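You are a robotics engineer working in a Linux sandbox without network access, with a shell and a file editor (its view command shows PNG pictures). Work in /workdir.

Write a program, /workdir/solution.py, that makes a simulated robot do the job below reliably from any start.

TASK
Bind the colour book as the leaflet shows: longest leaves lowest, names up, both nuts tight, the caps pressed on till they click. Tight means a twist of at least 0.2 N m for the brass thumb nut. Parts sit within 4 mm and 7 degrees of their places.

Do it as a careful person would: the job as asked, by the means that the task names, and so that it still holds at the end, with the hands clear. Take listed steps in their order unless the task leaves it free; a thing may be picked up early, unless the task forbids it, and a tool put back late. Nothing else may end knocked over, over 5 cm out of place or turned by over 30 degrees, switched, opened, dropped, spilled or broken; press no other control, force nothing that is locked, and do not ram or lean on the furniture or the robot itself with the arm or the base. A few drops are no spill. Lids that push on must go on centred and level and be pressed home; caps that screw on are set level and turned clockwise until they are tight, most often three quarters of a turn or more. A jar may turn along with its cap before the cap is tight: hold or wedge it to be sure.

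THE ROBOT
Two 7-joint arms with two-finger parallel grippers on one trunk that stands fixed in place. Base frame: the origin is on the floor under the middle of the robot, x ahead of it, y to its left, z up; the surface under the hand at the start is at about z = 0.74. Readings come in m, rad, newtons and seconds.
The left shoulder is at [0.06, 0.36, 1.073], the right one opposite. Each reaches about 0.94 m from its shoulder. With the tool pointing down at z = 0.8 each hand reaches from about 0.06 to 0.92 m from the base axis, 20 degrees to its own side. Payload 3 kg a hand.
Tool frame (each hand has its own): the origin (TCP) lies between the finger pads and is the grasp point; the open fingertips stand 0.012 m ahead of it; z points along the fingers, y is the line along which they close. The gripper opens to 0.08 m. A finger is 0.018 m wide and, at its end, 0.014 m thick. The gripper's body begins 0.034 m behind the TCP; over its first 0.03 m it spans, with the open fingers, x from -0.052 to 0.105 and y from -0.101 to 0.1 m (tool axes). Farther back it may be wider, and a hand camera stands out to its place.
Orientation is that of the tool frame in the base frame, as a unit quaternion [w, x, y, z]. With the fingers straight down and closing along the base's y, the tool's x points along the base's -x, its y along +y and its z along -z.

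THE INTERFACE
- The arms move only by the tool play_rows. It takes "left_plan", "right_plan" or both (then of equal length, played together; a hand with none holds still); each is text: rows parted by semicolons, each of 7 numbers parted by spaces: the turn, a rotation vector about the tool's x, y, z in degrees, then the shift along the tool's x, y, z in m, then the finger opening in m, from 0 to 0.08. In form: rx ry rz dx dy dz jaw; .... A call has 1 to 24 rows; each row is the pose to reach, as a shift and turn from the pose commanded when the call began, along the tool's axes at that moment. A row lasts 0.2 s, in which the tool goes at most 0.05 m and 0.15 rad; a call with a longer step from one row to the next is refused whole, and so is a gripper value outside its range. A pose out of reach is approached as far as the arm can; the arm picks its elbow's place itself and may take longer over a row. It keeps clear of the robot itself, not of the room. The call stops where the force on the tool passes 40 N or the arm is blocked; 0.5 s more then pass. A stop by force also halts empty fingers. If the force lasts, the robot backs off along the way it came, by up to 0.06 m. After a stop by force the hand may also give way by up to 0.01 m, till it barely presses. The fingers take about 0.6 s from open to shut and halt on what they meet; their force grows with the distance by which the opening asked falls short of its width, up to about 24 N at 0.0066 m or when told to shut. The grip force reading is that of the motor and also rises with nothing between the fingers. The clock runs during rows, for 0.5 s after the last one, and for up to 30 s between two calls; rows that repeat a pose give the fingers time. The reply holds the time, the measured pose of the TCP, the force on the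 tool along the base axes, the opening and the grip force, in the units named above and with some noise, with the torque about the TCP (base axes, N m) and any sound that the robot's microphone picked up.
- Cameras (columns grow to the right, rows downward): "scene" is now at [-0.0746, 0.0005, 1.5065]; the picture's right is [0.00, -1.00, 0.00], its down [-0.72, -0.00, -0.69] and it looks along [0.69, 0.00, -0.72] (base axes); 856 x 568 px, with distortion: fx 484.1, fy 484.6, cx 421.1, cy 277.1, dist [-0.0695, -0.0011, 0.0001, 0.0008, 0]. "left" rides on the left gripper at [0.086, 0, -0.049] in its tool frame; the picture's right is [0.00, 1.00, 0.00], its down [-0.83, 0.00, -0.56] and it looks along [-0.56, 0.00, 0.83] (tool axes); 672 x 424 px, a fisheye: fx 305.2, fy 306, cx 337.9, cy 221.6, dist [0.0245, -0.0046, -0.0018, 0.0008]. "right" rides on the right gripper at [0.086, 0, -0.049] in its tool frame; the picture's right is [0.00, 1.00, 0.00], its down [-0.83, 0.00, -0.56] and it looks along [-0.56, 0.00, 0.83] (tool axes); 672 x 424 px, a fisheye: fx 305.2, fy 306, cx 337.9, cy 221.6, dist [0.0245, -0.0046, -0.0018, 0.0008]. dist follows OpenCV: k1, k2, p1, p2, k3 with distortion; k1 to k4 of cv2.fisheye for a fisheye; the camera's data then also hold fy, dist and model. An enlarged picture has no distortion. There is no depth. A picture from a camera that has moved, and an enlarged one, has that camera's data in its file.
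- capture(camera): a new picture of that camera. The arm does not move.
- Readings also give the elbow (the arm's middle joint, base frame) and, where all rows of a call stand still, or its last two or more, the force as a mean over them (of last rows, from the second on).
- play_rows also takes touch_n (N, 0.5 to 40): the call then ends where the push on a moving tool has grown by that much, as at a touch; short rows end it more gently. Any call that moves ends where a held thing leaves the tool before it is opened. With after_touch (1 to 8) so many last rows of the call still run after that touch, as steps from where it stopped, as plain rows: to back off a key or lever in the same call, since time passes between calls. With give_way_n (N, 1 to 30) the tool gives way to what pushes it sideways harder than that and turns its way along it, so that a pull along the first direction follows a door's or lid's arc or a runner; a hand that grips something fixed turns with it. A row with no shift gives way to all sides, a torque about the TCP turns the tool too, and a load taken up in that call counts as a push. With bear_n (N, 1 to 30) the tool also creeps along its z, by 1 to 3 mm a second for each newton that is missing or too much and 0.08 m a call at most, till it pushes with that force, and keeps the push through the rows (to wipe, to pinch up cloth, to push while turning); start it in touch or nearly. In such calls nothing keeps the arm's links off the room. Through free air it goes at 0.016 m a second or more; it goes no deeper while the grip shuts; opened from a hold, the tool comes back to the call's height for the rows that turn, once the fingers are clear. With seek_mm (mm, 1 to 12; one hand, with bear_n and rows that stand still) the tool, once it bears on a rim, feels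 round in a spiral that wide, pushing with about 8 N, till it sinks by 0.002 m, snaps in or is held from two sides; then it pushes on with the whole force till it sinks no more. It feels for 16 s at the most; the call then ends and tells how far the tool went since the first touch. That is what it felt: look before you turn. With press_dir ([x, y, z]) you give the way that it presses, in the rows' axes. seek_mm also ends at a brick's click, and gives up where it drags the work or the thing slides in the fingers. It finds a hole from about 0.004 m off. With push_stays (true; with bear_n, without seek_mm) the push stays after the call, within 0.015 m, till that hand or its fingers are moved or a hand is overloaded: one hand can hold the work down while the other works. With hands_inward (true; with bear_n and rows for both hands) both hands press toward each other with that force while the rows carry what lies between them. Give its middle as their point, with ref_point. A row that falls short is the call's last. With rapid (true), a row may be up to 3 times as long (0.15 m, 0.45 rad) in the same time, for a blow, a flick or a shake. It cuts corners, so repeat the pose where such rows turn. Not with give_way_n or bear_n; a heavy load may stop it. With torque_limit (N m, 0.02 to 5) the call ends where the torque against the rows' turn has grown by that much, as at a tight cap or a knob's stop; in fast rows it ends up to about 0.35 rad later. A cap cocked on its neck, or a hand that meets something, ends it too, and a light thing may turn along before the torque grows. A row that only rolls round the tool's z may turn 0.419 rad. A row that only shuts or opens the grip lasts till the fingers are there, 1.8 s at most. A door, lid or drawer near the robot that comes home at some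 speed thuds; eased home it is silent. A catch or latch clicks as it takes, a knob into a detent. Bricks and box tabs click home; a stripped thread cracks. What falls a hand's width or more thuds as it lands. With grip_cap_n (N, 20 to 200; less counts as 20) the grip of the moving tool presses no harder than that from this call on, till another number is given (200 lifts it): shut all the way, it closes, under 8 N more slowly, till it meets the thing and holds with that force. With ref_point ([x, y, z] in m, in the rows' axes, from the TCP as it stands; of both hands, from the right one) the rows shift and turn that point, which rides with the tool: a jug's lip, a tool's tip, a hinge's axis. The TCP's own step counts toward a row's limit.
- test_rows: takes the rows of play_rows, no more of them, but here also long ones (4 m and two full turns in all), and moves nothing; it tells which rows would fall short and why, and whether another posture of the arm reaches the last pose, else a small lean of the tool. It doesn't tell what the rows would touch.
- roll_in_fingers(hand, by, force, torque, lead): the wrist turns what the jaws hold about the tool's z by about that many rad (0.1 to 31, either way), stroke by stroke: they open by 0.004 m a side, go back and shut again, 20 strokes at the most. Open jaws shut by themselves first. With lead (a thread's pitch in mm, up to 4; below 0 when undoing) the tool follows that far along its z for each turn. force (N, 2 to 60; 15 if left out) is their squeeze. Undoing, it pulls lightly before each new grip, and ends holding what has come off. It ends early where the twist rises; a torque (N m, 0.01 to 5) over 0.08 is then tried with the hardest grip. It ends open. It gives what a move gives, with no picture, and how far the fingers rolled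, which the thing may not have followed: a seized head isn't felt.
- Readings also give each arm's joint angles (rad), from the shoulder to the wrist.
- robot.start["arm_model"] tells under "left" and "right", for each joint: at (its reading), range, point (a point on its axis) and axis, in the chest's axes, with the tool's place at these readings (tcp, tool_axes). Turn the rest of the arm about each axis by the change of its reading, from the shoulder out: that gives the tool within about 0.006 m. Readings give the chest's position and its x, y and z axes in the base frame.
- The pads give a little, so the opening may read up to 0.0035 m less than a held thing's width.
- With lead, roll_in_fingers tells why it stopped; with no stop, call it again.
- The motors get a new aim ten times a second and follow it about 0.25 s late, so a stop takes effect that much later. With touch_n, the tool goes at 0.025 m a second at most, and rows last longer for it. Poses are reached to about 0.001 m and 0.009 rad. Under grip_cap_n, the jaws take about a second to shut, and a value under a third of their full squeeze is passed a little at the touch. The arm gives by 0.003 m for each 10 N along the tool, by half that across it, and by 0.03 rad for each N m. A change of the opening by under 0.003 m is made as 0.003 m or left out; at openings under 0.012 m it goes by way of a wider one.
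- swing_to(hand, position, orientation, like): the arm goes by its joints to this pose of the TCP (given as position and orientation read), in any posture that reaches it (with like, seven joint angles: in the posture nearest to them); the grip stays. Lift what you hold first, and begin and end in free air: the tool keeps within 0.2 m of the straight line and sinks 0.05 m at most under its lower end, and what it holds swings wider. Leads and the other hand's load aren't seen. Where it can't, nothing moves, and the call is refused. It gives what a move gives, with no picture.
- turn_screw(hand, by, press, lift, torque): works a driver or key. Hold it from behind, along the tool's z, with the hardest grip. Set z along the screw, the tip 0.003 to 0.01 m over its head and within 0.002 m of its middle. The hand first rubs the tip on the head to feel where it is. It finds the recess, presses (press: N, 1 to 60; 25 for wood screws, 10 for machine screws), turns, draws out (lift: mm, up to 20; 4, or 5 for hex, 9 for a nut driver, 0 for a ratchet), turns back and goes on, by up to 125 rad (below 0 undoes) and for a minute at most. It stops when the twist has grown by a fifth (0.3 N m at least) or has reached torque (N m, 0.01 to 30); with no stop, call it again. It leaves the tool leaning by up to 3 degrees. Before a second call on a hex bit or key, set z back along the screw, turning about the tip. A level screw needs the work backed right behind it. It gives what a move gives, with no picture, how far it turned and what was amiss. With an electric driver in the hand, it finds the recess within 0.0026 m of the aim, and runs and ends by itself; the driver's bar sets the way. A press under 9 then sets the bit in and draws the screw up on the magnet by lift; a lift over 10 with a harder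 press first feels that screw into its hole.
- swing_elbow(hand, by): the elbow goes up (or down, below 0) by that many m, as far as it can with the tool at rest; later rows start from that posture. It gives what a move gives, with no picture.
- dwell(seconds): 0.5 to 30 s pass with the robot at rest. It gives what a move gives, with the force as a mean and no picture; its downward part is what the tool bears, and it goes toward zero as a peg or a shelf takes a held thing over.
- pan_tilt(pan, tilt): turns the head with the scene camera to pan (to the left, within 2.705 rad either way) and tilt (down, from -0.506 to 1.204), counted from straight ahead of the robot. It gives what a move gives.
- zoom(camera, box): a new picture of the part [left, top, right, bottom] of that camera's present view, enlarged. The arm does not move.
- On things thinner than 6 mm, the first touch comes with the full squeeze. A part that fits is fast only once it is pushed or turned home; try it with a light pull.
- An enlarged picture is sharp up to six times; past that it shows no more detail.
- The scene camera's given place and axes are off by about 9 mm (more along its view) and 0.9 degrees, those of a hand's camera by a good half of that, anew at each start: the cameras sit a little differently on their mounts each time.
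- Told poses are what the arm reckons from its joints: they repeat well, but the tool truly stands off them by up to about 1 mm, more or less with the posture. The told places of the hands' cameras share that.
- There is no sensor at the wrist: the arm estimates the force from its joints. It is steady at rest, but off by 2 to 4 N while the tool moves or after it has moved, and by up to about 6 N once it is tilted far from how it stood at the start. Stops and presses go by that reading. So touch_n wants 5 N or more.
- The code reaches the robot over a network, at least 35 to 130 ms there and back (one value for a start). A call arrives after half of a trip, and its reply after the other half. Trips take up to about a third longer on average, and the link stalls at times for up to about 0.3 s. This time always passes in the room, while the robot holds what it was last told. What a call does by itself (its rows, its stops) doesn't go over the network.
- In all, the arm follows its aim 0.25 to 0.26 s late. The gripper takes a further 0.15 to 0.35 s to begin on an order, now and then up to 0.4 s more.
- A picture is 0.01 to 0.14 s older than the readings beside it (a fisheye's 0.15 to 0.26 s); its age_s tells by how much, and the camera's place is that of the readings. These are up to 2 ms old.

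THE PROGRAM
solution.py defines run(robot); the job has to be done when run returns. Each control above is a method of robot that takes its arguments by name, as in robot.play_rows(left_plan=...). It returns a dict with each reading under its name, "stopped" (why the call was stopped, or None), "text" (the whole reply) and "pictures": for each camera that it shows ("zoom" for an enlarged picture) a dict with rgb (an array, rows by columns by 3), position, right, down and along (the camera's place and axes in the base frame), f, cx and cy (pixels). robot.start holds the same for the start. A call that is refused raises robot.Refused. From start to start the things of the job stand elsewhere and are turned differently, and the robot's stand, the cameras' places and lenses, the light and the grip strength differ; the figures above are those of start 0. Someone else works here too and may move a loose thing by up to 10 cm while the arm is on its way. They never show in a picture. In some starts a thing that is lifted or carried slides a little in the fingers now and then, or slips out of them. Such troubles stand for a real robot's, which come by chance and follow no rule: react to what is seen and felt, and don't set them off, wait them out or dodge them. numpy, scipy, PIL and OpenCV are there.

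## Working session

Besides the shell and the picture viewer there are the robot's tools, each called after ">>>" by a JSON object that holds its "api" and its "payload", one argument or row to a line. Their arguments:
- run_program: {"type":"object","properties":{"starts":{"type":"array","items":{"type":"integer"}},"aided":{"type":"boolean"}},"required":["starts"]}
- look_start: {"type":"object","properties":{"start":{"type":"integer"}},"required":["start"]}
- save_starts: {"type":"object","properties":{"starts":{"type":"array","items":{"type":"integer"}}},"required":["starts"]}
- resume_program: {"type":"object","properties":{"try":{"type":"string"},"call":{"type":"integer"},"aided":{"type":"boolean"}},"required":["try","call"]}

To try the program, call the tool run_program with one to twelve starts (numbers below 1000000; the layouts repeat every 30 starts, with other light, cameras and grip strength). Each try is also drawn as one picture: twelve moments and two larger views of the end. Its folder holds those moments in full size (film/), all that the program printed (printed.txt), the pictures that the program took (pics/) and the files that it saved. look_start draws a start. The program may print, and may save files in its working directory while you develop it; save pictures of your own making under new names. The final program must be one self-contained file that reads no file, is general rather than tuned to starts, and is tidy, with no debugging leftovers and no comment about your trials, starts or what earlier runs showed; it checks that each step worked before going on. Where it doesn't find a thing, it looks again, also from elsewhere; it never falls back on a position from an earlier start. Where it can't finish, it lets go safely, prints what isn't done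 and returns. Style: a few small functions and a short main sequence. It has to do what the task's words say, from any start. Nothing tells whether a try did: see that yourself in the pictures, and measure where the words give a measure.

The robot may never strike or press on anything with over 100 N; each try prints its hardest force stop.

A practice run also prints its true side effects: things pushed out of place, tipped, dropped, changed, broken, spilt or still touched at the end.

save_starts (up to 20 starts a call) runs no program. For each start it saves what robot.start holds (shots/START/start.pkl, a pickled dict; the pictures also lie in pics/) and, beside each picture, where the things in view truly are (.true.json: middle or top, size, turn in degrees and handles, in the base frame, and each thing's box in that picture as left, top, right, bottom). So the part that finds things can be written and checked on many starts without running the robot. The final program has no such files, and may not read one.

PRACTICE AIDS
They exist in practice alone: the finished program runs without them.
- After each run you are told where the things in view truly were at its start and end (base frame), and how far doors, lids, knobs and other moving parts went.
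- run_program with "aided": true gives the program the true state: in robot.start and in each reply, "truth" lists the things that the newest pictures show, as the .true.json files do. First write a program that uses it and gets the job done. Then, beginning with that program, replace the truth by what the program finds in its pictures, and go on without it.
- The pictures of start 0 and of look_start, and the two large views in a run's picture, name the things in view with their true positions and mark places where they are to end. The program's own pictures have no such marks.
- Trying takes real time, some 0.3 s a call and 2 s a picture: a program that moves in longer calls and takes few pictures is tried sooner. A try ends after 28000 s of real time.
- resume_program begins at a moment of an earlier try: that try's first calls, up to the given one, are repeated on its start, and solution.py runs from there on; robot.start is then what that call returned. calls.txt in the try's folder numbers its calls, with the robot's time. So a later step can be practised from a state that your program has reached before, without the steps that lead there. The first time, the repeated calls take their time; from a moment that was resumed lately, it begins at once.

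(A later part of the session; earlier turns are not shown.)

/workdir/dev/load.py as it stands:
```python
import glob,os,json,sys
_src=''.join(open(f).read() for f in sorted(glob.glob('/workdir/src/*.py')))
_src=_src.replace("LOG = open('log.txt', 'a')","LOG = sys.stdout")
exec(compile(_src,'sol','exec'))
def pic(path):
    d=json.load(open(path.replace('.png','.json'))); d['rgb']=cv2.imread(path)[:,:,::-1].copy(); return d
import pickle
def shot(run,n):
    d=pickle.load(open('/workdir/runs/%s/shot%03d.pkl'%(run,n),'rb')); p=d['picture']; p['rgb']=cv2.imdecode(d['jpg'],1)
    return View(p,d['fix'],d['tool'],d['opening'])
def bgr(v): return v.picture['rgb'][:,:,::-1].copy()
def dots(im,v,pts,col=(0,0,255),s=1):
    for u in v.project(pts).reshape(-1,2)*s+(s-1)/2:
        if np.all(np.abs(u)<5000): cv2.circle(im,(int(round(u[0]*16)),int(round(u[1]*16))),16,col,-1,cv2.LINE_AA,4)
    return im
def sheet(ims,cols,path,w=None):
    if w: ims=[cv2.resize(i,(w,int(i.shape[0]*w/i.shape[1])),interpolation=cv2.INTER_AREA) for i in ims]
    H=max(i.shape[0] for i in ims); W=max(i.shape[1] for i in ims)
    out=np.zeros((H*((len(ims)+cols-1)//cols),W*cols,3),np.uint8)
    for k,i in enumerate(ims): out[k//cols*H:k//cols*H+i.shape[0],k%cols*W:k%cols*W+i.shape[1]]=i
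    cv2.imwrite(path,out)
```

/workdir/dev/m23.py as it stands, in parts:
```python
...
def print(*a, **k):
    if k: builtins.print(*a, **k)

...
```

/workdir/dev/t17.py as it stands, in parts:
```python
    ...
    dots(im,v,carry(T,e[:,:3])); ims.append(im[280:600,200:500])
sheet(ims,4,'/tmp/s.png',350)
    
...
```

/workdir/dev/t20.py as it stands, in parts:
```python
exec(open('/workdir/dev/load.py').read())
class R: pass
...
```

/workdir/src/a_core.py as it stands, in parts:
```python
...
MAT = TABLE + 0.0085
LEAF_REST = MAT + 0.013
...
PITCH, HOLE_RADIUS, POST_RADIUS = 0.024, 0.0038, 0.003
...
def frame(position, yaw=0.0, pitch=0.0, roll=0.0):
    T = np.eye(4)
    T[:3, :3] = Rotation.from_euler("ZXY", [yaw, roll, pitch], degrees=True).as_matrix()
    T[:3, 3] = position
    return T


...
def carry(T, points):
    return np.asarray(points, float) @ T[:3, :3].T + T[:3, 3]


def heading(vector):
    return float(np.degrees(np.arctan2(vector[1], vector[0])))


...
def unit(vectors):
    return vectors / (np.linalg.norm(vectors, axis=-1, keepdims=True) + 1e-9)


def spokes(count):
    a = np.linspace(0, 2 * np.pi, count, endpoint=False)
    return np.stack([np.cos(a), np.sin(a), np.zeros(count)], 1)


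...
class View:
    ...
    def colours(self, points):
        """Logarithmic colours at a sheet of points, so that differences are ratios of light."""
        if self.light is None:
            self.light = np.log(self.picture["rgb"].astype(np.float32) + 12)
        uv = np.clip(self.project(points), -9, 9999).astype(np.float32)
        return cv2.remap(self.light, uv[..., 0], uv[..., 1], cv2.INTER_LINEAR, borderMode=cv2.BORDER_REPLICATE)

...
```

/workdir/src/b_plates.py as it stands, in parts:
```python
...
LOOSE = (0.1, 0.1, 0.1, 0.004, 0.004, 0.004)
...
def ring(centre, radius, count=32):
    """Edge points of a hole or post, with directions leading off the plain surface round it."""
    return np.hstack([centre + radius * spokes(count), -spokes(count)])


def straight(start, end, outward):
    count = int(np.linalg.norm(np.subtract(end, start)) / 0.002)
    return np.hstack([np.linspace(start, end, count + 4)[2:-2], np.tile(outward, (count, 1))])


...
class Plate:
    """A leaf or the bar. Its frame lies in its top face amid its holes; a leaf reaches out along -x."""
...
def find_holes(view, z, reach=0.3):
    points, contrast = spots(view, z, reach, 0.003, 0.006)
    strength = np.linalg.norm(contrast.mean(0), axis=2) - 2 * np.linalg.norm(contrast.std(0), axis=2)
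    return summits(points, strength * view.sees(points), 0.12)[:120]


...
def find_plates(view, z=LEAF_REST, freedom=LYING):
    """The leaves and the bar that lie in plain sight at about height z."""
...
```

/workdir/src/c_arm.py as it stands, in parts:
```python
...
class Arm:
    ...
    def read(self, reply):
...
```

View /tmp/d.png

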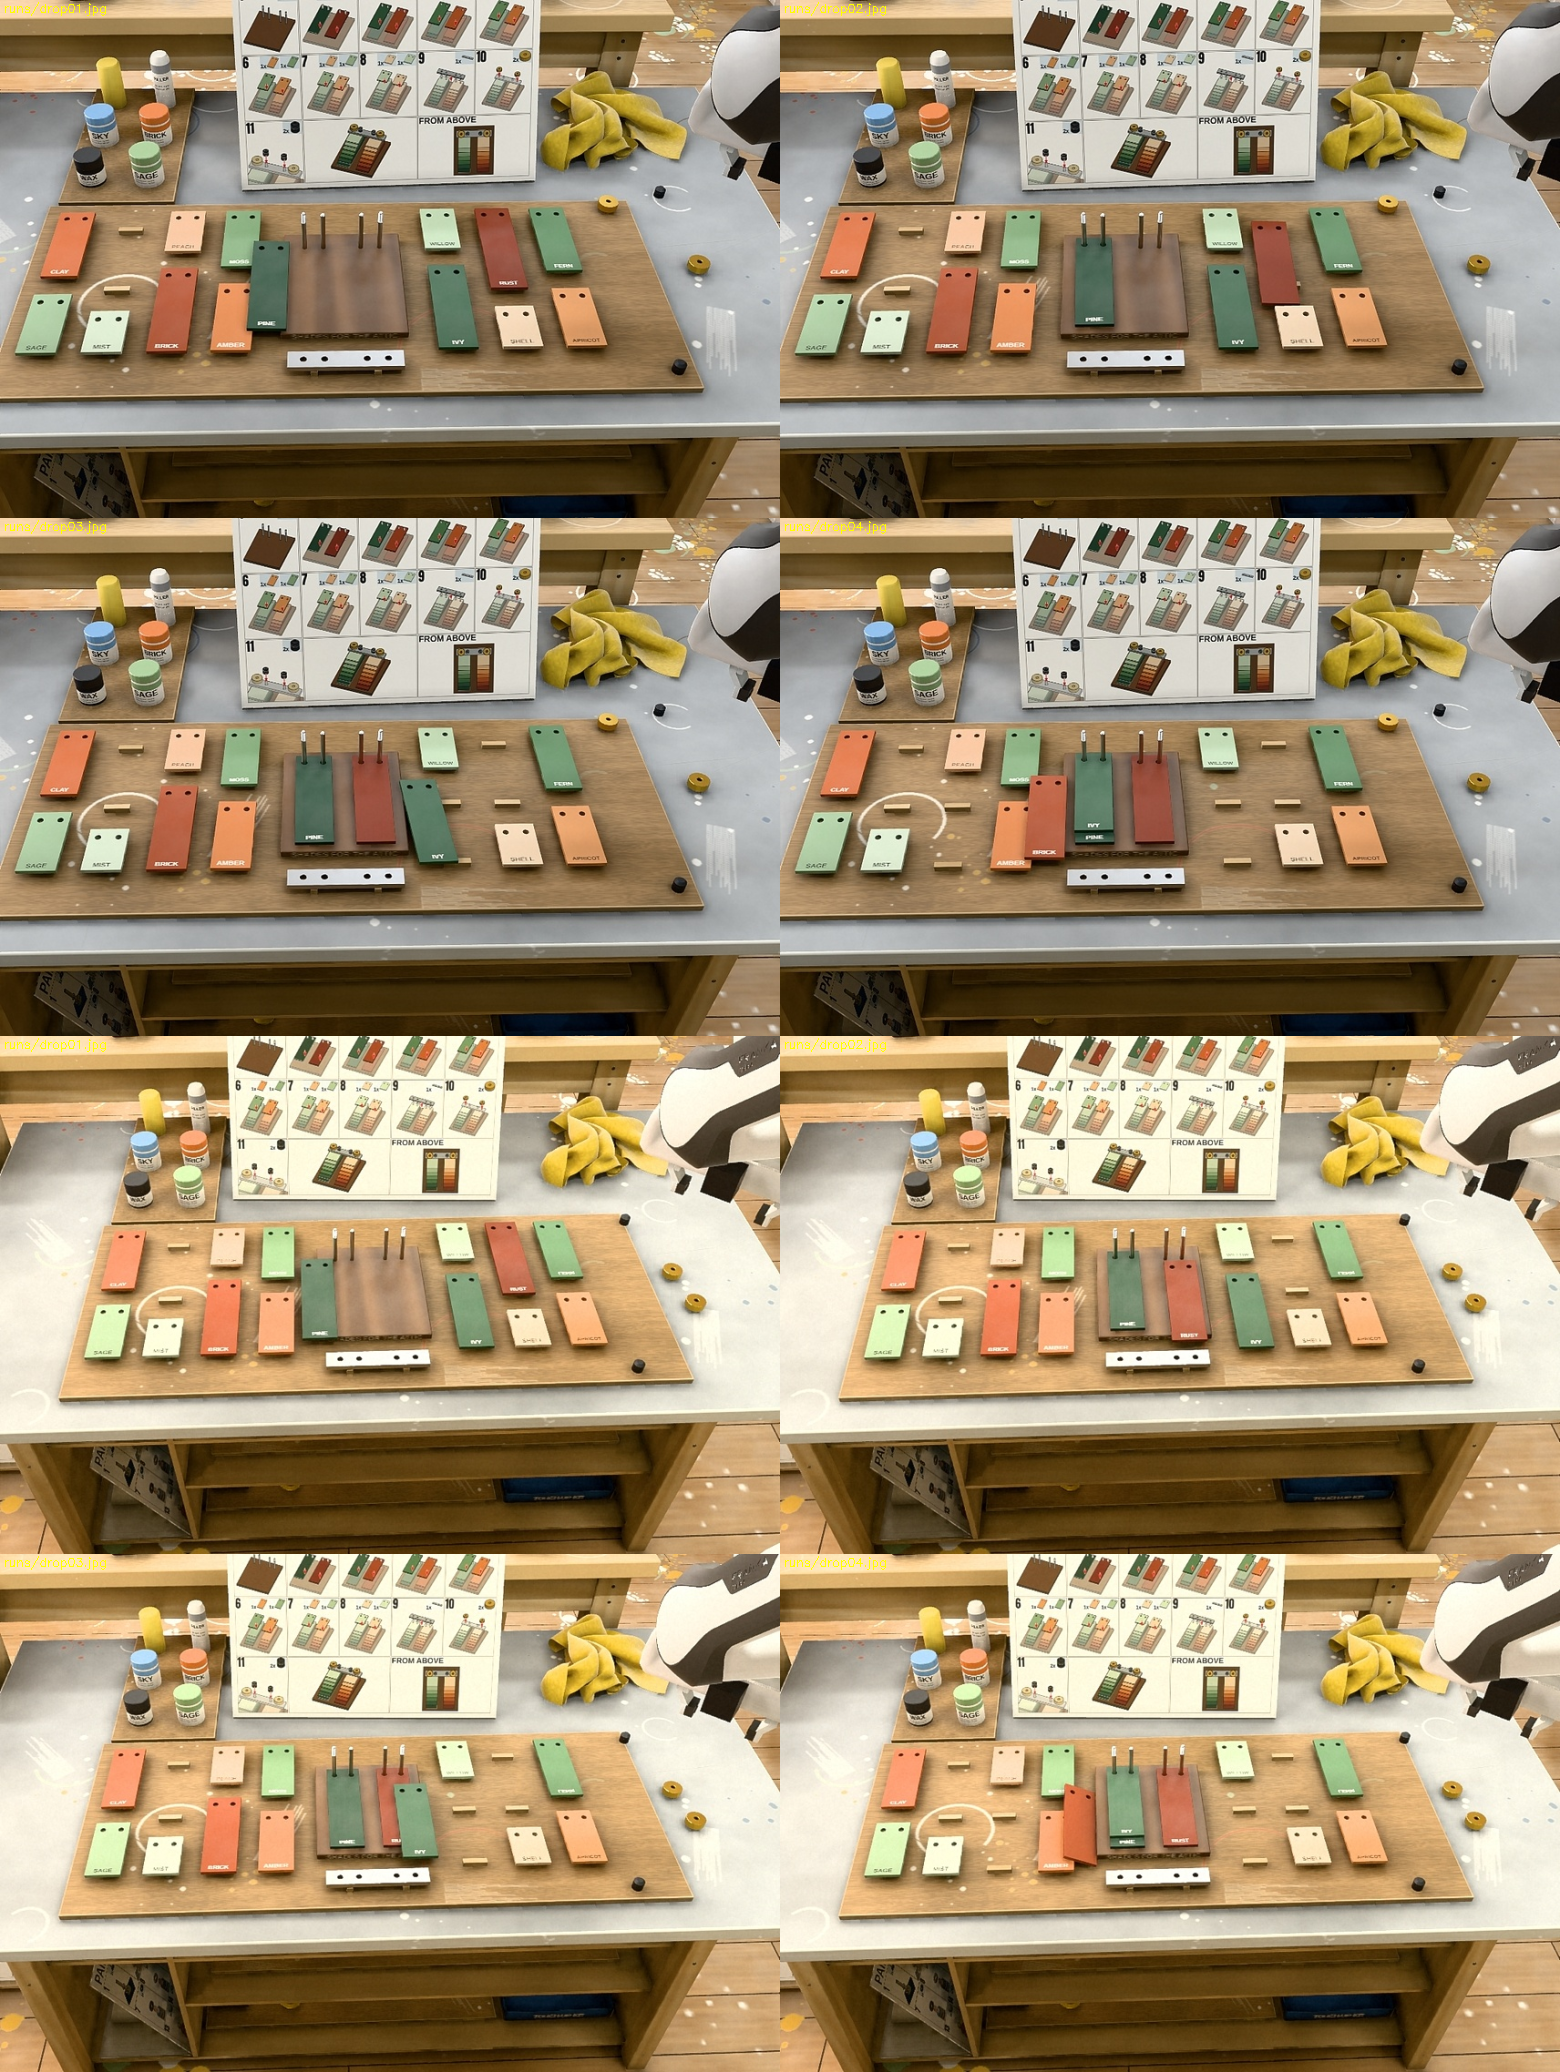

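```bash
cd /workdir
grep -a -B9 "TROUBLE a part slipped" runs/055_start3/log.txt | cut -c1-330; echo; grep -a -B9 "TROUBLE a part slipped" runs/055_start1/log.txt | cut -c1-330 | tail -6; for r in 055_start1 055_start3; do grep -a -E "shot|sought" runs/$r/log.txt | grep -a -B2 sought | tr '\n' ' ' | sed -E 's/sought a leaf of ([0-9]+) mm \(array[^-]*(-[^-][^-]*)*/S\1 /g; s/ +/ /g' | cut -c1-700; echo; done
```

```text
    l 17 err [-0.5  0.1 -0.5] -0.1 -0.1 at [0.6195 0.4601 0.9795] 40 10 -0.0 f [ 0.2  0.3 -0.4] w 0.08 0.1 j [-0.4  0.1  0.2  2.2 -0.2  0.7 -2.5] 279.8   
    r 12 err [-0.1  0.4 -0.6] 0.2 0.2 at [ 0.7103 -0.1247  0.8404] 0 25 0.6 f [ 0.1 -2.  -0.7] w 0.059 0.1 j [ 0.3  0.6  0.   1.9 -0.6  0.2 -2.2] 282.8   
    r 4 err [-0.1 -0.6 -0.5] 0.2 0.2 at [ 0.7103 -0.1257  0.7978] 0 25 0.6 f [-0.9 -1.6  0.4] w 0.059 0.1 j [ 0.3  0.7 -0.   1.9 -0.7  0.2 -2.2] 284.3   
  shot 45
pick 0.156 [ 0.759  -0.1247  0.7651] -0.28380100396007146
    r 4 err [-0.3 -0.  -0. ] 0.3 0.2 at [ 0.7114 -0.1246  0.7869] 0 25 0.6 f [-0.8 -1.3 -0.7] w 0.059 0.1 j [ 0.3  0.8 -0.1  1.8 -0.7  0.1 -2.2] 285.9   
    r 4 err [0.5 0.5 3.1] -0.1 0.2 at [ 0.7122 -0.1241  0.776 ] 0 25 0.7 f [-2.4 -3.2  6.7] w 0.0592 0.3 j [ 0.4  0.8 -0.1  1.8 -0.7  0.1 -2.2] 287.4 {'touch_n': 10}  
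    r 2 err [0.5 0.8 3.1] -0.1 0.2 at [ 0.7122 -0.1238  0.776 ] 0 25 1.0 f [ 1.1 -1.5  5.1] w 0.0446 40.8 j [ 0.4  0.8 -0.1  1.8 -0.7  0.1 -2.2] 289.3   
    r 5 err [ 0.  -1.2 -0.4] 0.0 -0.2 at [ 0.7122 -0.125   0.8401] 0 25 1.1 f [-0.1 -0.2  0.6] w 0.0 25.9 j [ 0.3  0.6  0.   1.9 -0.6  0.2 -2.2] 290.6  stopped in row 4 (right hand): the held thing left the tool; the comma 
TROUBLE a part slipped out of the fingers

    r 4 err [ 0.2 -0.3 -0.2] 0.2 -0.1 at [ 0.6905 -0.1312  0.7868] 6 25 4.5 f [-0.4 -0.1 -1.8] w 0.0589 0.2 j [ 0.3  0.7 -0.   2.  -0.5 -0.  -2.5] 310.1   
    r 4 err [-0.3  0.2  4.9] 0.1 0.1 at [ 0.69   -0.1307  0.7779] 5 25 5.0 f [-0.2 -1.1  1.3] w 0.0589 0.0 j [ 0.3  0.8 -0.   2.  -0.5 -0.  -2.4] 311.6 {'touch_n': 10} stopped in row 4 (right hand): the force on the tool changed by as muc 
    r 4 err [ 0.2 -0.1 -0.1] -0.1 -0.0 at [ 0.6902 -0.1308  0.7788] 5 25 4.9 f [-0.6  0.2 -0.3] w 0.0589 0.0 j [ 0.3  0.8 -0.   2.  -0.5 -0.  -2.4] 313.0   
    r 2 err [ 0.2 -0.1 -0.2] -0.1 -0.0 at [ 0.6902 -0.1308  0.7787] 5 25 4.9 f [-0.6  0.2 -0.3] w 0.045 28.6 j [ 0.3  0.8 -0.   2.  -0.5 -0.  -2.4] 315.0   
    r 5 err [  0.4  -0.5 -32.4] 0.1 0.1 at [ 0.6906 -0.1313  0.8106] 5 25 4.9 f [-0.2 -0.6 -2. ] w 0.0 23.2 j [ 0.3  0.7  0.   2.  -0.5  0.  -2.5] 316.0  stopped in row 2 (right hand): the held thing left the tool; the comma 
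TROUBLE a part slipped out of the fingers
 shot 26 shot 27 S156 -- shot 35 shot 36 S156 -- shot 47 shot 48 S141 -- shot 52 shot 53 S141 -- shot 64 shot 65 S141 -- shot 75 shot 76 sought a leaf of 141 mm None -- shot 78 shot 79 sought a leaf of 141 mm None -- shot 93 shot 94 sought a leaf of 141 mm None -- shot 111 shot 112 S141 

 shot 28 shot 29 S156 -- shot 43 shot 44 S156 -- shot 51 shot 52 S156 -- shot 62 shot 63 S141 -- shot 94 shot 95 S141 -- shot 99 shot 100 S141 -- shot 104 shot 105 S141 
```

```bash
cd /workdir && sed -n '/^def redness_of/,/^def find_plates/p' src/b_plates.py; for r in 055_start1 055_start3; do awk '/  shot/{s=$2} /^sought/{printf "%s:%s ", s, ($7=="None"?"None":"ok")}' runs/$r/log.txt; echo; done
```

```text
def redness_of(view, leaf):
    """Red against green in a leaf, less that of the ground beside it, which takes the camera's cast out."""
    x = np.linspace(LEAF_HEAD - leaf.length + 0.025, -0.008, 15)[:, None]
    colours = view.colours(carry(leaf.T, np.stack(np.broadcast_arrays(x, [-0.01, 0.01, -0.036, 0.036], 0.0), -1)))
    redness = colours[..., 0] - colours[..., 1]
    return float(np.median(redness[:, :2]) - np.median(redness[:, 2:]))


def leaf_length(view, leaf):
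    """Which length a leaf has, by how far its sides stand out; None if its end is not in sight."""
    reach = np.arange(0.005, LENGTHS[0] + 0.02, 0.001)
    across = np.array([-0.020, 0.020, -0.029, 0.029])
    strips = carry(leaf.T, np.stack(np.broadcast_arrays(LEAF_HEAD - reach[:, None], across, 0.0), -1))
    colours = ndimage.gaussian_filter1d(view.colours(strips), 1.0, axis=0)
    contrast = np.linalg.norm(colours[:, :2] - colours[:, 2:], axis=2).mean(1)
    faint = ndimage.binary_opening(contrast < 0.45 * np.median(contrast[:55]), np.ones(6))
    end = 50 + faint[50:].argmax()
    length = min(LENGTHS, key=lambda length: abs(length - reach[end]))
    leaf.reach = reach[end]  #DBG
    return length if view.sees(strips[20:end + 6]).all() and abs(length - reach[end]) < 0.006 else None


def find_plates(view, z=LEAF_REST, freedom=LYING):
27:ok 36:ok 48:ok 53:ok 65:ok 76:None 79:None 94:None 112:ok 
29:ok 44:ok 52:ok 63:ok 95:ok 100:ok 105:ok 
```

```bash
cd /workdir && cat > dev/t30.py <<'E'
exec(open('/workdir/dev/load.py').read())
ims=[]
for run,n in [('055_start1',75),('055_start1',76),('055_start1',36),('055_start3',94),('055_start3',95),('055_start3',105)]:
    im=bgr(shot(run,n)); cv2.putText(im,f'{run[-1]}:{n}',(5,25),0,0.9,(0,0,255),2); ims.append(im)
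sheet(ims,2,'/tmp/s.png')
E
python3 dev/t30.py
```

```text
(no output)
```

View /tmp/s.png

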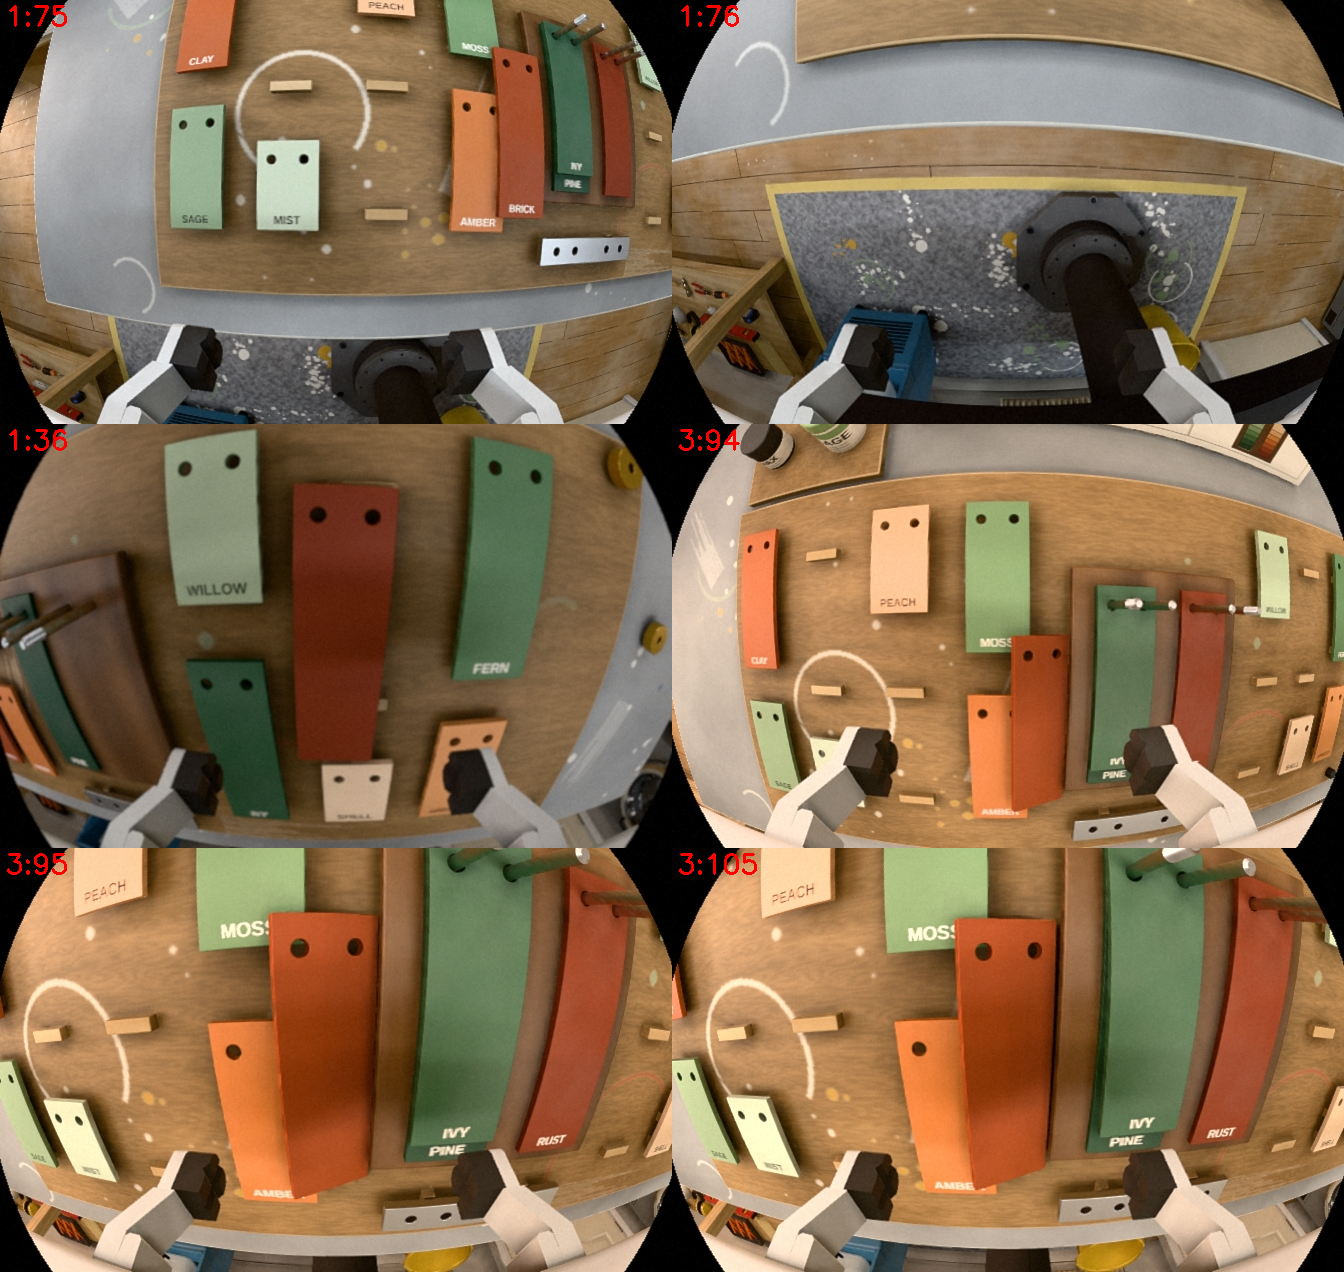

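```bash
cd /workdir
grep -a -A8 "  shot 75" runs/055_start1/log.txt | cut -c1-200; python3 - <<'E'
exec(open('/workdir/dev/load.py').read())
v=shot('055_start1',75)
for z in (LEAF_REST, MAT+.005):
    for p in find_plates(v,z,LOOSE): print(z,p.length,p.T[:3,3],Rotation.from_matrix(p.T[:3,:3]).as_euler('ZYX',degrees=True),p.fit)
import pickle
s=pickle.load(open('/workdir/shots/0/start.pkl','rb')) if os.path.exists('/workdir/shots/0/start.pkl') else None
if s: print([j['range'] for j in s['arm_model']['left']['joints']] if 'joints' in s['arm_model']['left'] else s['arm_model']['left'])
E
```

```text
  shot 75
    l 7 err [0.3 0.5 0.8] -0.2 -0.0 at [0.4445 0.2519 0.8708] 0 10 -0.2 f [ 1.2 -1.1 -0.1] w 0.08 0.1 j [ 0.6 -0.  -0.4  2.8 -0.3  0.2 -2.6] 518.2   
    l 4 err [-0.2  0.1  0.6] -0.2 -0.0 at [0.444  0.2515 0.8409] 0 10 -0.1 f [ 0.7 -1.8  2.5] w 0.08 0.0 j [ 0.6  0.1 -0.4  2.8 -0.2  0.1 -2.7] 519.6   
  shot 76
sought a leaf of 141 mm None
    l 6 err [-0.5  0.1 -0.6] 0.0 0.0 at [0.4435 0.2516 0.9294] 0 10 -0.1 f [-0.1 -0.8 -1. ] w 0.08 0.1 j [ 0.7 -0.3 -0.4  2.8 -0.4  0.4 -2.6] 523.9   
    l 10 err [-0.4  0.5  0.7] 0.2 -0.1 at [0.6196 0.4605 0.9807] 40 10 0.3 f [ 1.8 -2.6 -1.3] w 0.08 0.1 j [ 0.5  0.1 -0.6  2.2 -0.   0.7 -2.6] 526.5   
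   swing [0.6201 0.4589 0.9797] [40.1687  9.879   0.2969] [-0.099, 0.113, -0.061, 2.222, -0.14, 0.667, -2.496] 528.2 None
    r 11 err [-1.1  0.5 -0.9] -0.1 -0.3 at [ 0.7202 -0.1465  0.8984] 0 28 -0.3 f [ 0.5 -0.9 -1. ] w 0.0797 0.1 j [ 0.5  0.5 -0.2  2.  -0.3  0.2 -2.5] 531.0   
0.7615 0.066 [0.6568 0.2465 0.7607] [0.8974 3.8692 2.2575] 1.0
0.7615 0.132 [ 0.5878 -0.0337  0.7619] [ 0.1271 -2.7018 -0.201 ] 1.0
0.7615 0.096 [0.6868 0.3216 0.759 ] [0.2806 0.1902 0.1149] 1.0
0.7615 0.111 [0.7466 0.0581 0.7615] [-0.6729  0.8049  0.0454] 1.0
0.7615 0.156 [ 0.7856 -0.0717  0.7619] [-0.1694  0.0586 -0.6115] 0.9325757575757576
0.7615 0.141 [0.4553 0.3057 0.7624] [97.3022 -0.3295 -8.8103] 0.8058581504702194
0.7615 0.156 [ 0.7885 -0.0029  0.7629] [-0.6239  0.1175 -2.2706] 0.9445075757575758
0.7535 0.066 [0.657  0.2466 0.7594] [1.0808 4.8256 3.8978] 1.0
0.7535 0.132 [ 0.5865 -0.0403  0.7558] [ 0.4763  0.8768 -1.6488] 1.0
0.7535 0.096 [0.6881 0.3239 0.7543] [0.5911 0.5227 2.3813] 1.0
0.7535 0.111 [0.7496 0.0542 0.7559] [-1.0145  1.0231 -1.7344] 1.0
{'at': [0.20246, 0.07854, 0.09599, 2.02755, -0.00646, 1.03568, 0.30526], 'range': [[-2.86234, 2.86234], [-1.72788, 1.72788], [-2.86234, 2.86234], [0.10472, 3.03687], [-2.86234, 2.86234], [-0.57596, 3.12414], [-3.64774, 2.07694]], 'point': [[0.06, 0.36, 0.0], [0.06, 0.36, 0.0], [0.0843, 0.355, 0.315], [0.1629, 0.3308, 0.3086], [0.5186, 0.2205, 0.1837], [0.5186, 0.2205, 0.1837], [0.6026, 0.1941, 0.0768]], 'axis': [[0.0, 0.0, -1.0], [0.2011, 0.9796, 0.0], [-0.0769, 0.0158, -0.9969], [0.2938, 0.9558, -0.0075], [-0.8211, 0.2564, 0.5099], [0.297, 0.9549, -0.002], [0.0005, 0.0019, 1.0]], 'slides': [False, False, False, False, False, False, False], 'tcp': [0.6025, 0.1939, -0.0232], 'tool_axes': [[-1.0, -0.0037, 0.0005], [-0.0037, 1.0, -0.0019], [-0.0005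, -0.0019, -1.0]]}
```

```bash
cd /workdir && cat > dev/t31.py <<'E'
exec(open('/workdir/dev/load.py').read())
import time
def hole_pairs(view, z=LEAF_REST, slack=0.003):
    return [frame((a + b) / 2, heading(b - a) + 90) for a, b in itertools.combinations(find_holes(view, z), 2)
            if abs(np.linalg.norm(a - b) - PITCH) < slack]

def outline(plate):
    c = plate.corners
    return [straight(c[k], c[(k + 1) % 4], spokes(4)[k]) for k in range(4)] + [ring(hole, HOLE_RADIUS, 12) for hole in plate.holes]

def search_plate(view, plate):
    pieces = [piece[np.linspace(0, len(piece) - 1, min(len(piece), 14)).astype(int)] for piece in outline(plate)]
    edges = np.vstack(pieces)
    sight = unit(plate.T[:3, 3] - view.T[:3, 3])
    chance, turns, places = np.random.default_rng(0), Rotation.from_matrix([plate.T[:3, :3]]), plate.T[None, :3, 3]
    for step, spread, kept in ((0.003, 1, 30), (0.0025, 0.3, 20), (0.002, 0.15, 10), (0.0015, 0.08, 5), (0.001, 0.04, 3), (0.001, 0.02, 1)):
        picks, noise = chance.integers(len(places), size=1200), spread * chance.normal(size=(1200, 7))
        noise[:len(places)], picks[:len(places)] = 0, np.arange(len(places))
        turns = turns[picks] * Rotation.from_rotvec(noise[:, :3] * [0.4, 0.2, 0.04])
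        places = places[picks] + noise[:, 3:6] * 0.002 + noise[:, 6:] * 0.015 * sight
        inner, outer = (view.colours(np.einsum("kij,mj->kmi", turns.as_matrix(), edges[:, :3] + k * step * edges[:, 3:]) + places[:, None]) for k in (-1, 1))
        own = np.median(inner, axis=1, keepdims=True)
        odd = inner - own
        odd = np.linalg.norm(odd - 0.7 * odd.mean(2, keepdims=True), axis=2)
        scores = np.tanh(np.linalg.norm(inner - outer, axis=2) / 0.2) * np.exp(-odd / 0.25)
        best = np.argsort(-scores.mean(1))[:kept]
        turns, places = turns[best], places[best]
    T = frame(places[0]); T[:3, :3] = turns[0].as_matrix()
    shares = [p.mean() for p in np.split(scores[best[0]], np.cumsum([len(p) for p in pieces])[:-1])]
    return Plate(plate.length, T), np.round(shares, 2)

cases = [('055_start1',n,.156) for n in (26,27,35,36)]+[('055_start1',n,.141) for n in (47,48,52,53,64,65,70,71,75)]+[('055_start3',n,.156) for n in (28,29,43,44)]+[('055_start3',n,.141) for n in (62,63,70,71,94,95,99,100,104,105)]
ims=[]
if __name__=='__main__':
  for run,n,L in cases:
    v=shot(run,n); t=time.time(); res=[]
    if v.picture.get('model')!='fisheye': continue
    mid=carry(v.T,[0,0,(v.T[2,3]-LEAF_REST)/-v.T[2,2]])
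    seeds=[T for T in hole_pairs(v,LEAF_REST+.005,.006) if np.linalg.norm(T[:3,3]-mid)<.16]
    for T in seeds:
        for turn in (0,180):
            p,sh=search_plate(v,Plate(L,T@frame([0,0,0],turn)))
            res.append((np.mean(sh)+np.min(sh),p,sh))
    res.sort(key=lambda r:-r[0])
    print(run[-1],n,len(seeds),'%.1fs'%(time.time()-t))
    for s,p,sh in res[:2]: print('    %.2f'%s,p.T[:3,3],Rotation.from_matrix(p.T[:3,:3]).as_euler('ZYX',degrees=True).round(1),sh)
E
python3 dev/t31.py
```

```text
1 26 11 4.7s
    1.21 [0.7754 0.06   0.7611] [0.3 1.6 0.9] [0.86 0.66 0.48 0.65 0.9  0.85]
    0.78 [0.7821 0.0041 0.7544] [ 0.5 17.4 -0.3] [0.29 0.35 0.78 0.35 0.5  0.69]
1 27 7 3.0s
    1.30 [0.7751 0.0589 0.7662] [-0.  -0.7  0.4] [0.9  0.55 0.66 0.66 0.86 0.87]
    0.64 [0.6986 0.1011 0.7517] [ -6.  -11.6   5.6] [0.65 0.76 0.5  0.15 0.32 0.56]
1 35 12 4.9s
    1.33 [ 0.7336 -0.1588  0.7641] [ 1.7 -8.6 -4. ] [0.89 0.71 0.58 0.66 0.87 0.8 ]
    1.13 [ 0.8184 -0.2255  0.7618] [-3.6  1.2 -1.3] [0.81 0.74 0.45 0.45 0.83 0.83]
1 36 10 4.2s
    1.22 [ 0.8182 -0.2258  0.7662] [-2.6 -1.4  0.9] [0.84 0.55 0.55 0.57 0.67 0.84]
    1.15 [ 0.7315 -0.1586  0.7595] [-1.5 -3.6  2.1] [0.89 0.59 0.41 0.83 0.9  0.82]
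1 47 7 2.9s
    1.51 [ 0.7382 -0.1261  0.7626] [4.9 0.6 5.2] [0.73 0.89 0.74 0.73 0.76 0.8 ]
    0.80 [0.7077 0.1065 0.752 ] [0.6 2.7 4.4] [0.72 0.67 0.14 0.63 0.92 0.9 ]
1 48 5 2.3s
    1.17 [ 0.7375 -0.1254  0.7672] [ 5.1 -1.8  2.3] [0.84 0.58 0.47 0.6  0.76 0.93]
    0.76 [ 0.6594 -0.2325  0.7643] [-0.1 -0.9  0.4] [0.94 0.44 0.1  0.56 0.95 0.96]
1 52 8 3.5s
    1.21 [ 0.7365 -0.1142  0.7633] [8.2 0.2 4.4] [0.83 0.6  0.48 0.67 0.9  0.92]
    1.14 [ 0.6598 -0.2307  0.7685] [0.2 0.1 1.4] [0.96 0.48 0.43 0.53 0.91 0.94]
1 53 7 3.1s
    1.22 [ 0.736  -0.1146  0.7638] [ 8.1 -0.2  4.3] [0.88 0.59 0.5  0.61 0.84 0.9 ]
    0.68 [ 0.6574 -0.2348  0.7614] [ 1.  -1.4 -0.9] [0.91 0.48 0.03 0.54 0.95 0.97]
1 64 11 4.6s
    1.43 [0.7434 0.0606 0.7648] [-0.1 -0.1  2.3] [0.83 0.68 0.7  0.69 0.88 0.74]
    1.17 [0.8424 0.17   0.7659] [ 0.3  0.9 -1.8] [0.95 0.62 0.43 0.55 0.95 0.95]
1 65 15 6.2s
    1.20 [0.7435 0.0614 0.7639] [-0.2  1.1  2.4] [0.85 0.49 0.62 0.59 0.84 0.89]
    0.78 [0.7813 0.0047 0.7688] [ 0.8 -0.5 -0.2] [0.19 0.71 0.88 0.73 0.48 0.56]
1 70 11 4.5s
    1.39 [0.7437 0.0608 0.7667] [-0.2 -0.7  1.3] [0.87 0.66 0.66 0.65 0.86 0.74]
    1.18 [0.843  0.1706 0.7645] [ 1.   2.6 -2.3] [0.93 0.59 0.44 0.56 0.95 0.95]
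1 71 18 7.2s
    1.53 [0.7434 0.0613 0.7649] [ 0.9 -2.8  2. ] [0.83 0.72 0.8  0.77 0.86 0.86]
    1.06 [0.6537 0.2341 0.7778] [ 0.4  0.6 -5.7] [0.84 0.4  0.47 0.47 0.89 0.87]
1 75 16 6.5s
    1.10 [0.6567 0.246  0.7618] [ 1.1 12.2 -1.9] [0.9  0.39 0.72 0.46 0.9  0.91]
    1.05 [0.6833 0.3155 0.7707] [-0.8 -1.7 -4.3] [0.9  0.59 0.35 0.58 0.88 0.9 ]
3 28 11 4.5s
    1.58 [ 0.7657 -0.0067  0.7627] [ 0.4  0.1 -2. ] [0.9  0.82 0.74 0.76 0.89 0.91]
    0.97 [0.7302 0.1265 0.7519] [ -2.5 -10.    4.3] [0.86 0.27 0.71 0.87 0.82 0.67]
3 29 7 3.0s
    1.47 [ 0.7652 -0.0065  0.764 ] [ 0.5 -0.3  0.3] [0.77 0.75 0.75 0.68 0.88 0.91]
    1.03 [0.7013 0.0495 0.7587] [ -4.4 -13.8   8.4] [0.92 0.55 0.38 0.66 0.63 0.77]
3 43 13 5.2s
    1.30 [0.7007 0.0497 0.763 ] [0.3 1.3 0.5] [0.88 0.62 0.54 0.65 0.92 0.93]
    1.01 [0.6581 0.206  0.7478] [1.1 3.9 3.8] [0.93 0.33 0.54 0.5  0.87 0.89]
3 44 7 3.0s
    1.32 [ 0.7572 -0.1253  0.7696] [-0.3 -2.1 -0.5] [0.74 0.74 0.78 0.57 0.81 0.86]
    1.00 [ 0.7294 -0.2163  0.7518] [ 0.9 -2.4 -5.7] [0.83 0.79 0.29 0.58 0.87 0.87]
3 62 5 2.1s
    1.72 [ 0.742  -0.1371  0.7671] [-0.4  1.7 -1.3] [0.89 0.93 0.89 0.86 0.84 0.87]
    0.81 [0.7059 0.0552 0.7513] [0.7 2.  3.1] [0.81 0.69 0.13 0.67 0.91 0.88]
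3 63 9 3.6s
    1.20 [ 0.7416 -0.1371  0.771 ] [-0.2 -0.6 -0.5] [0.92 0.59 0.47 0.58 0.87 0.96]
    0.86 [ 0.781  -0.0494  0.7716] [ 1.3  3.8 -5.9] [0.33 0.35 0.69 0.75 0.64 0.44]
3 71 11 4.4s
    1.26 [ 0.7822 -0.0443  0.7709] [-0.9 -2.  -0.4] [0.56 0.64 0.72 0.77 0.73 0.76]
    1.06 [ 0.7792 -0.1143  0.7752] [-0.1 -3.1  4.9] [0.47 0.62 0.6  0.64 0.57 0.65]
3 94 6 2.4s
    1.30 [0.842  0.1213 0.767 ] [ 0.  -0.1 -0.7] [0.95 0.62 0.55 0.55 0.93 0.92]
    1.18 [0.7465 0.0184 0.7669] [-0.3 -2.3 23.2] [0.73 0.58 0.62 0.52 0.75 0.79]
3 95 11 4.4s
    1.11 [ 0.7787 -0.1073  0.7736] [-3.2  2.5  4.3] [0.51 0.67 0.72 0.55 0.54 0.6 ]
    0.83 [0.7448 0.0175 0.7672] [-0.3 -2.7 24.6] [0.72 0.57 0.85 0.22 0.76 0.52]
3 99 11 4.3s
    1.26 [ 0.7815 -0.0431  0.7695] [ 3.5 -1.3 -0.9] [0.7  0.82 0.9  0.72 0.54 0.64]
    0.94 [0.7469 0.0183 0.7565] [ 0.1  3.2 20.4] [0.79 0.48 0.74 0.3  0.8  0.74]
3 100 14 5.4s
    1.13 [ 0.7808 -0.0425  0.7718] [ 3.6 -1.7  0.7] [0.45 0.78 0.91 0.81 0.51 0.64]
    0.97 [0.7455 0.0178 0.7675] [-0.4 -2.6 25.7] [0.62 0.58 0.77 0.32 0.83 0.78]
3 104 14 5.3s
    1.25 [ 0.7821 -0.046   0.7687] [ 2.8 -0.6 -1.6] [0.72 0.82 0.89 0.7  0.53 0.68]
    1.18 [0.7453 0.0179 0.7644] [ 0.1 -2.1 22.3] [0.78 0.48 0.81 0.53 0.9  0.7 ]
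3 105 11 4.2s
    1.12 [0.7462 0.0174 0.7645] [-0.2 -0.9 23.3] [0.66 0.52 0.8  0.45 0.82 0.77]
    0.74 [0.6708 0.1126 0.7739] [-107.6  -10.5   -3.4] [0.26 0.27 0.44 0.3  0.8  0.79]
```

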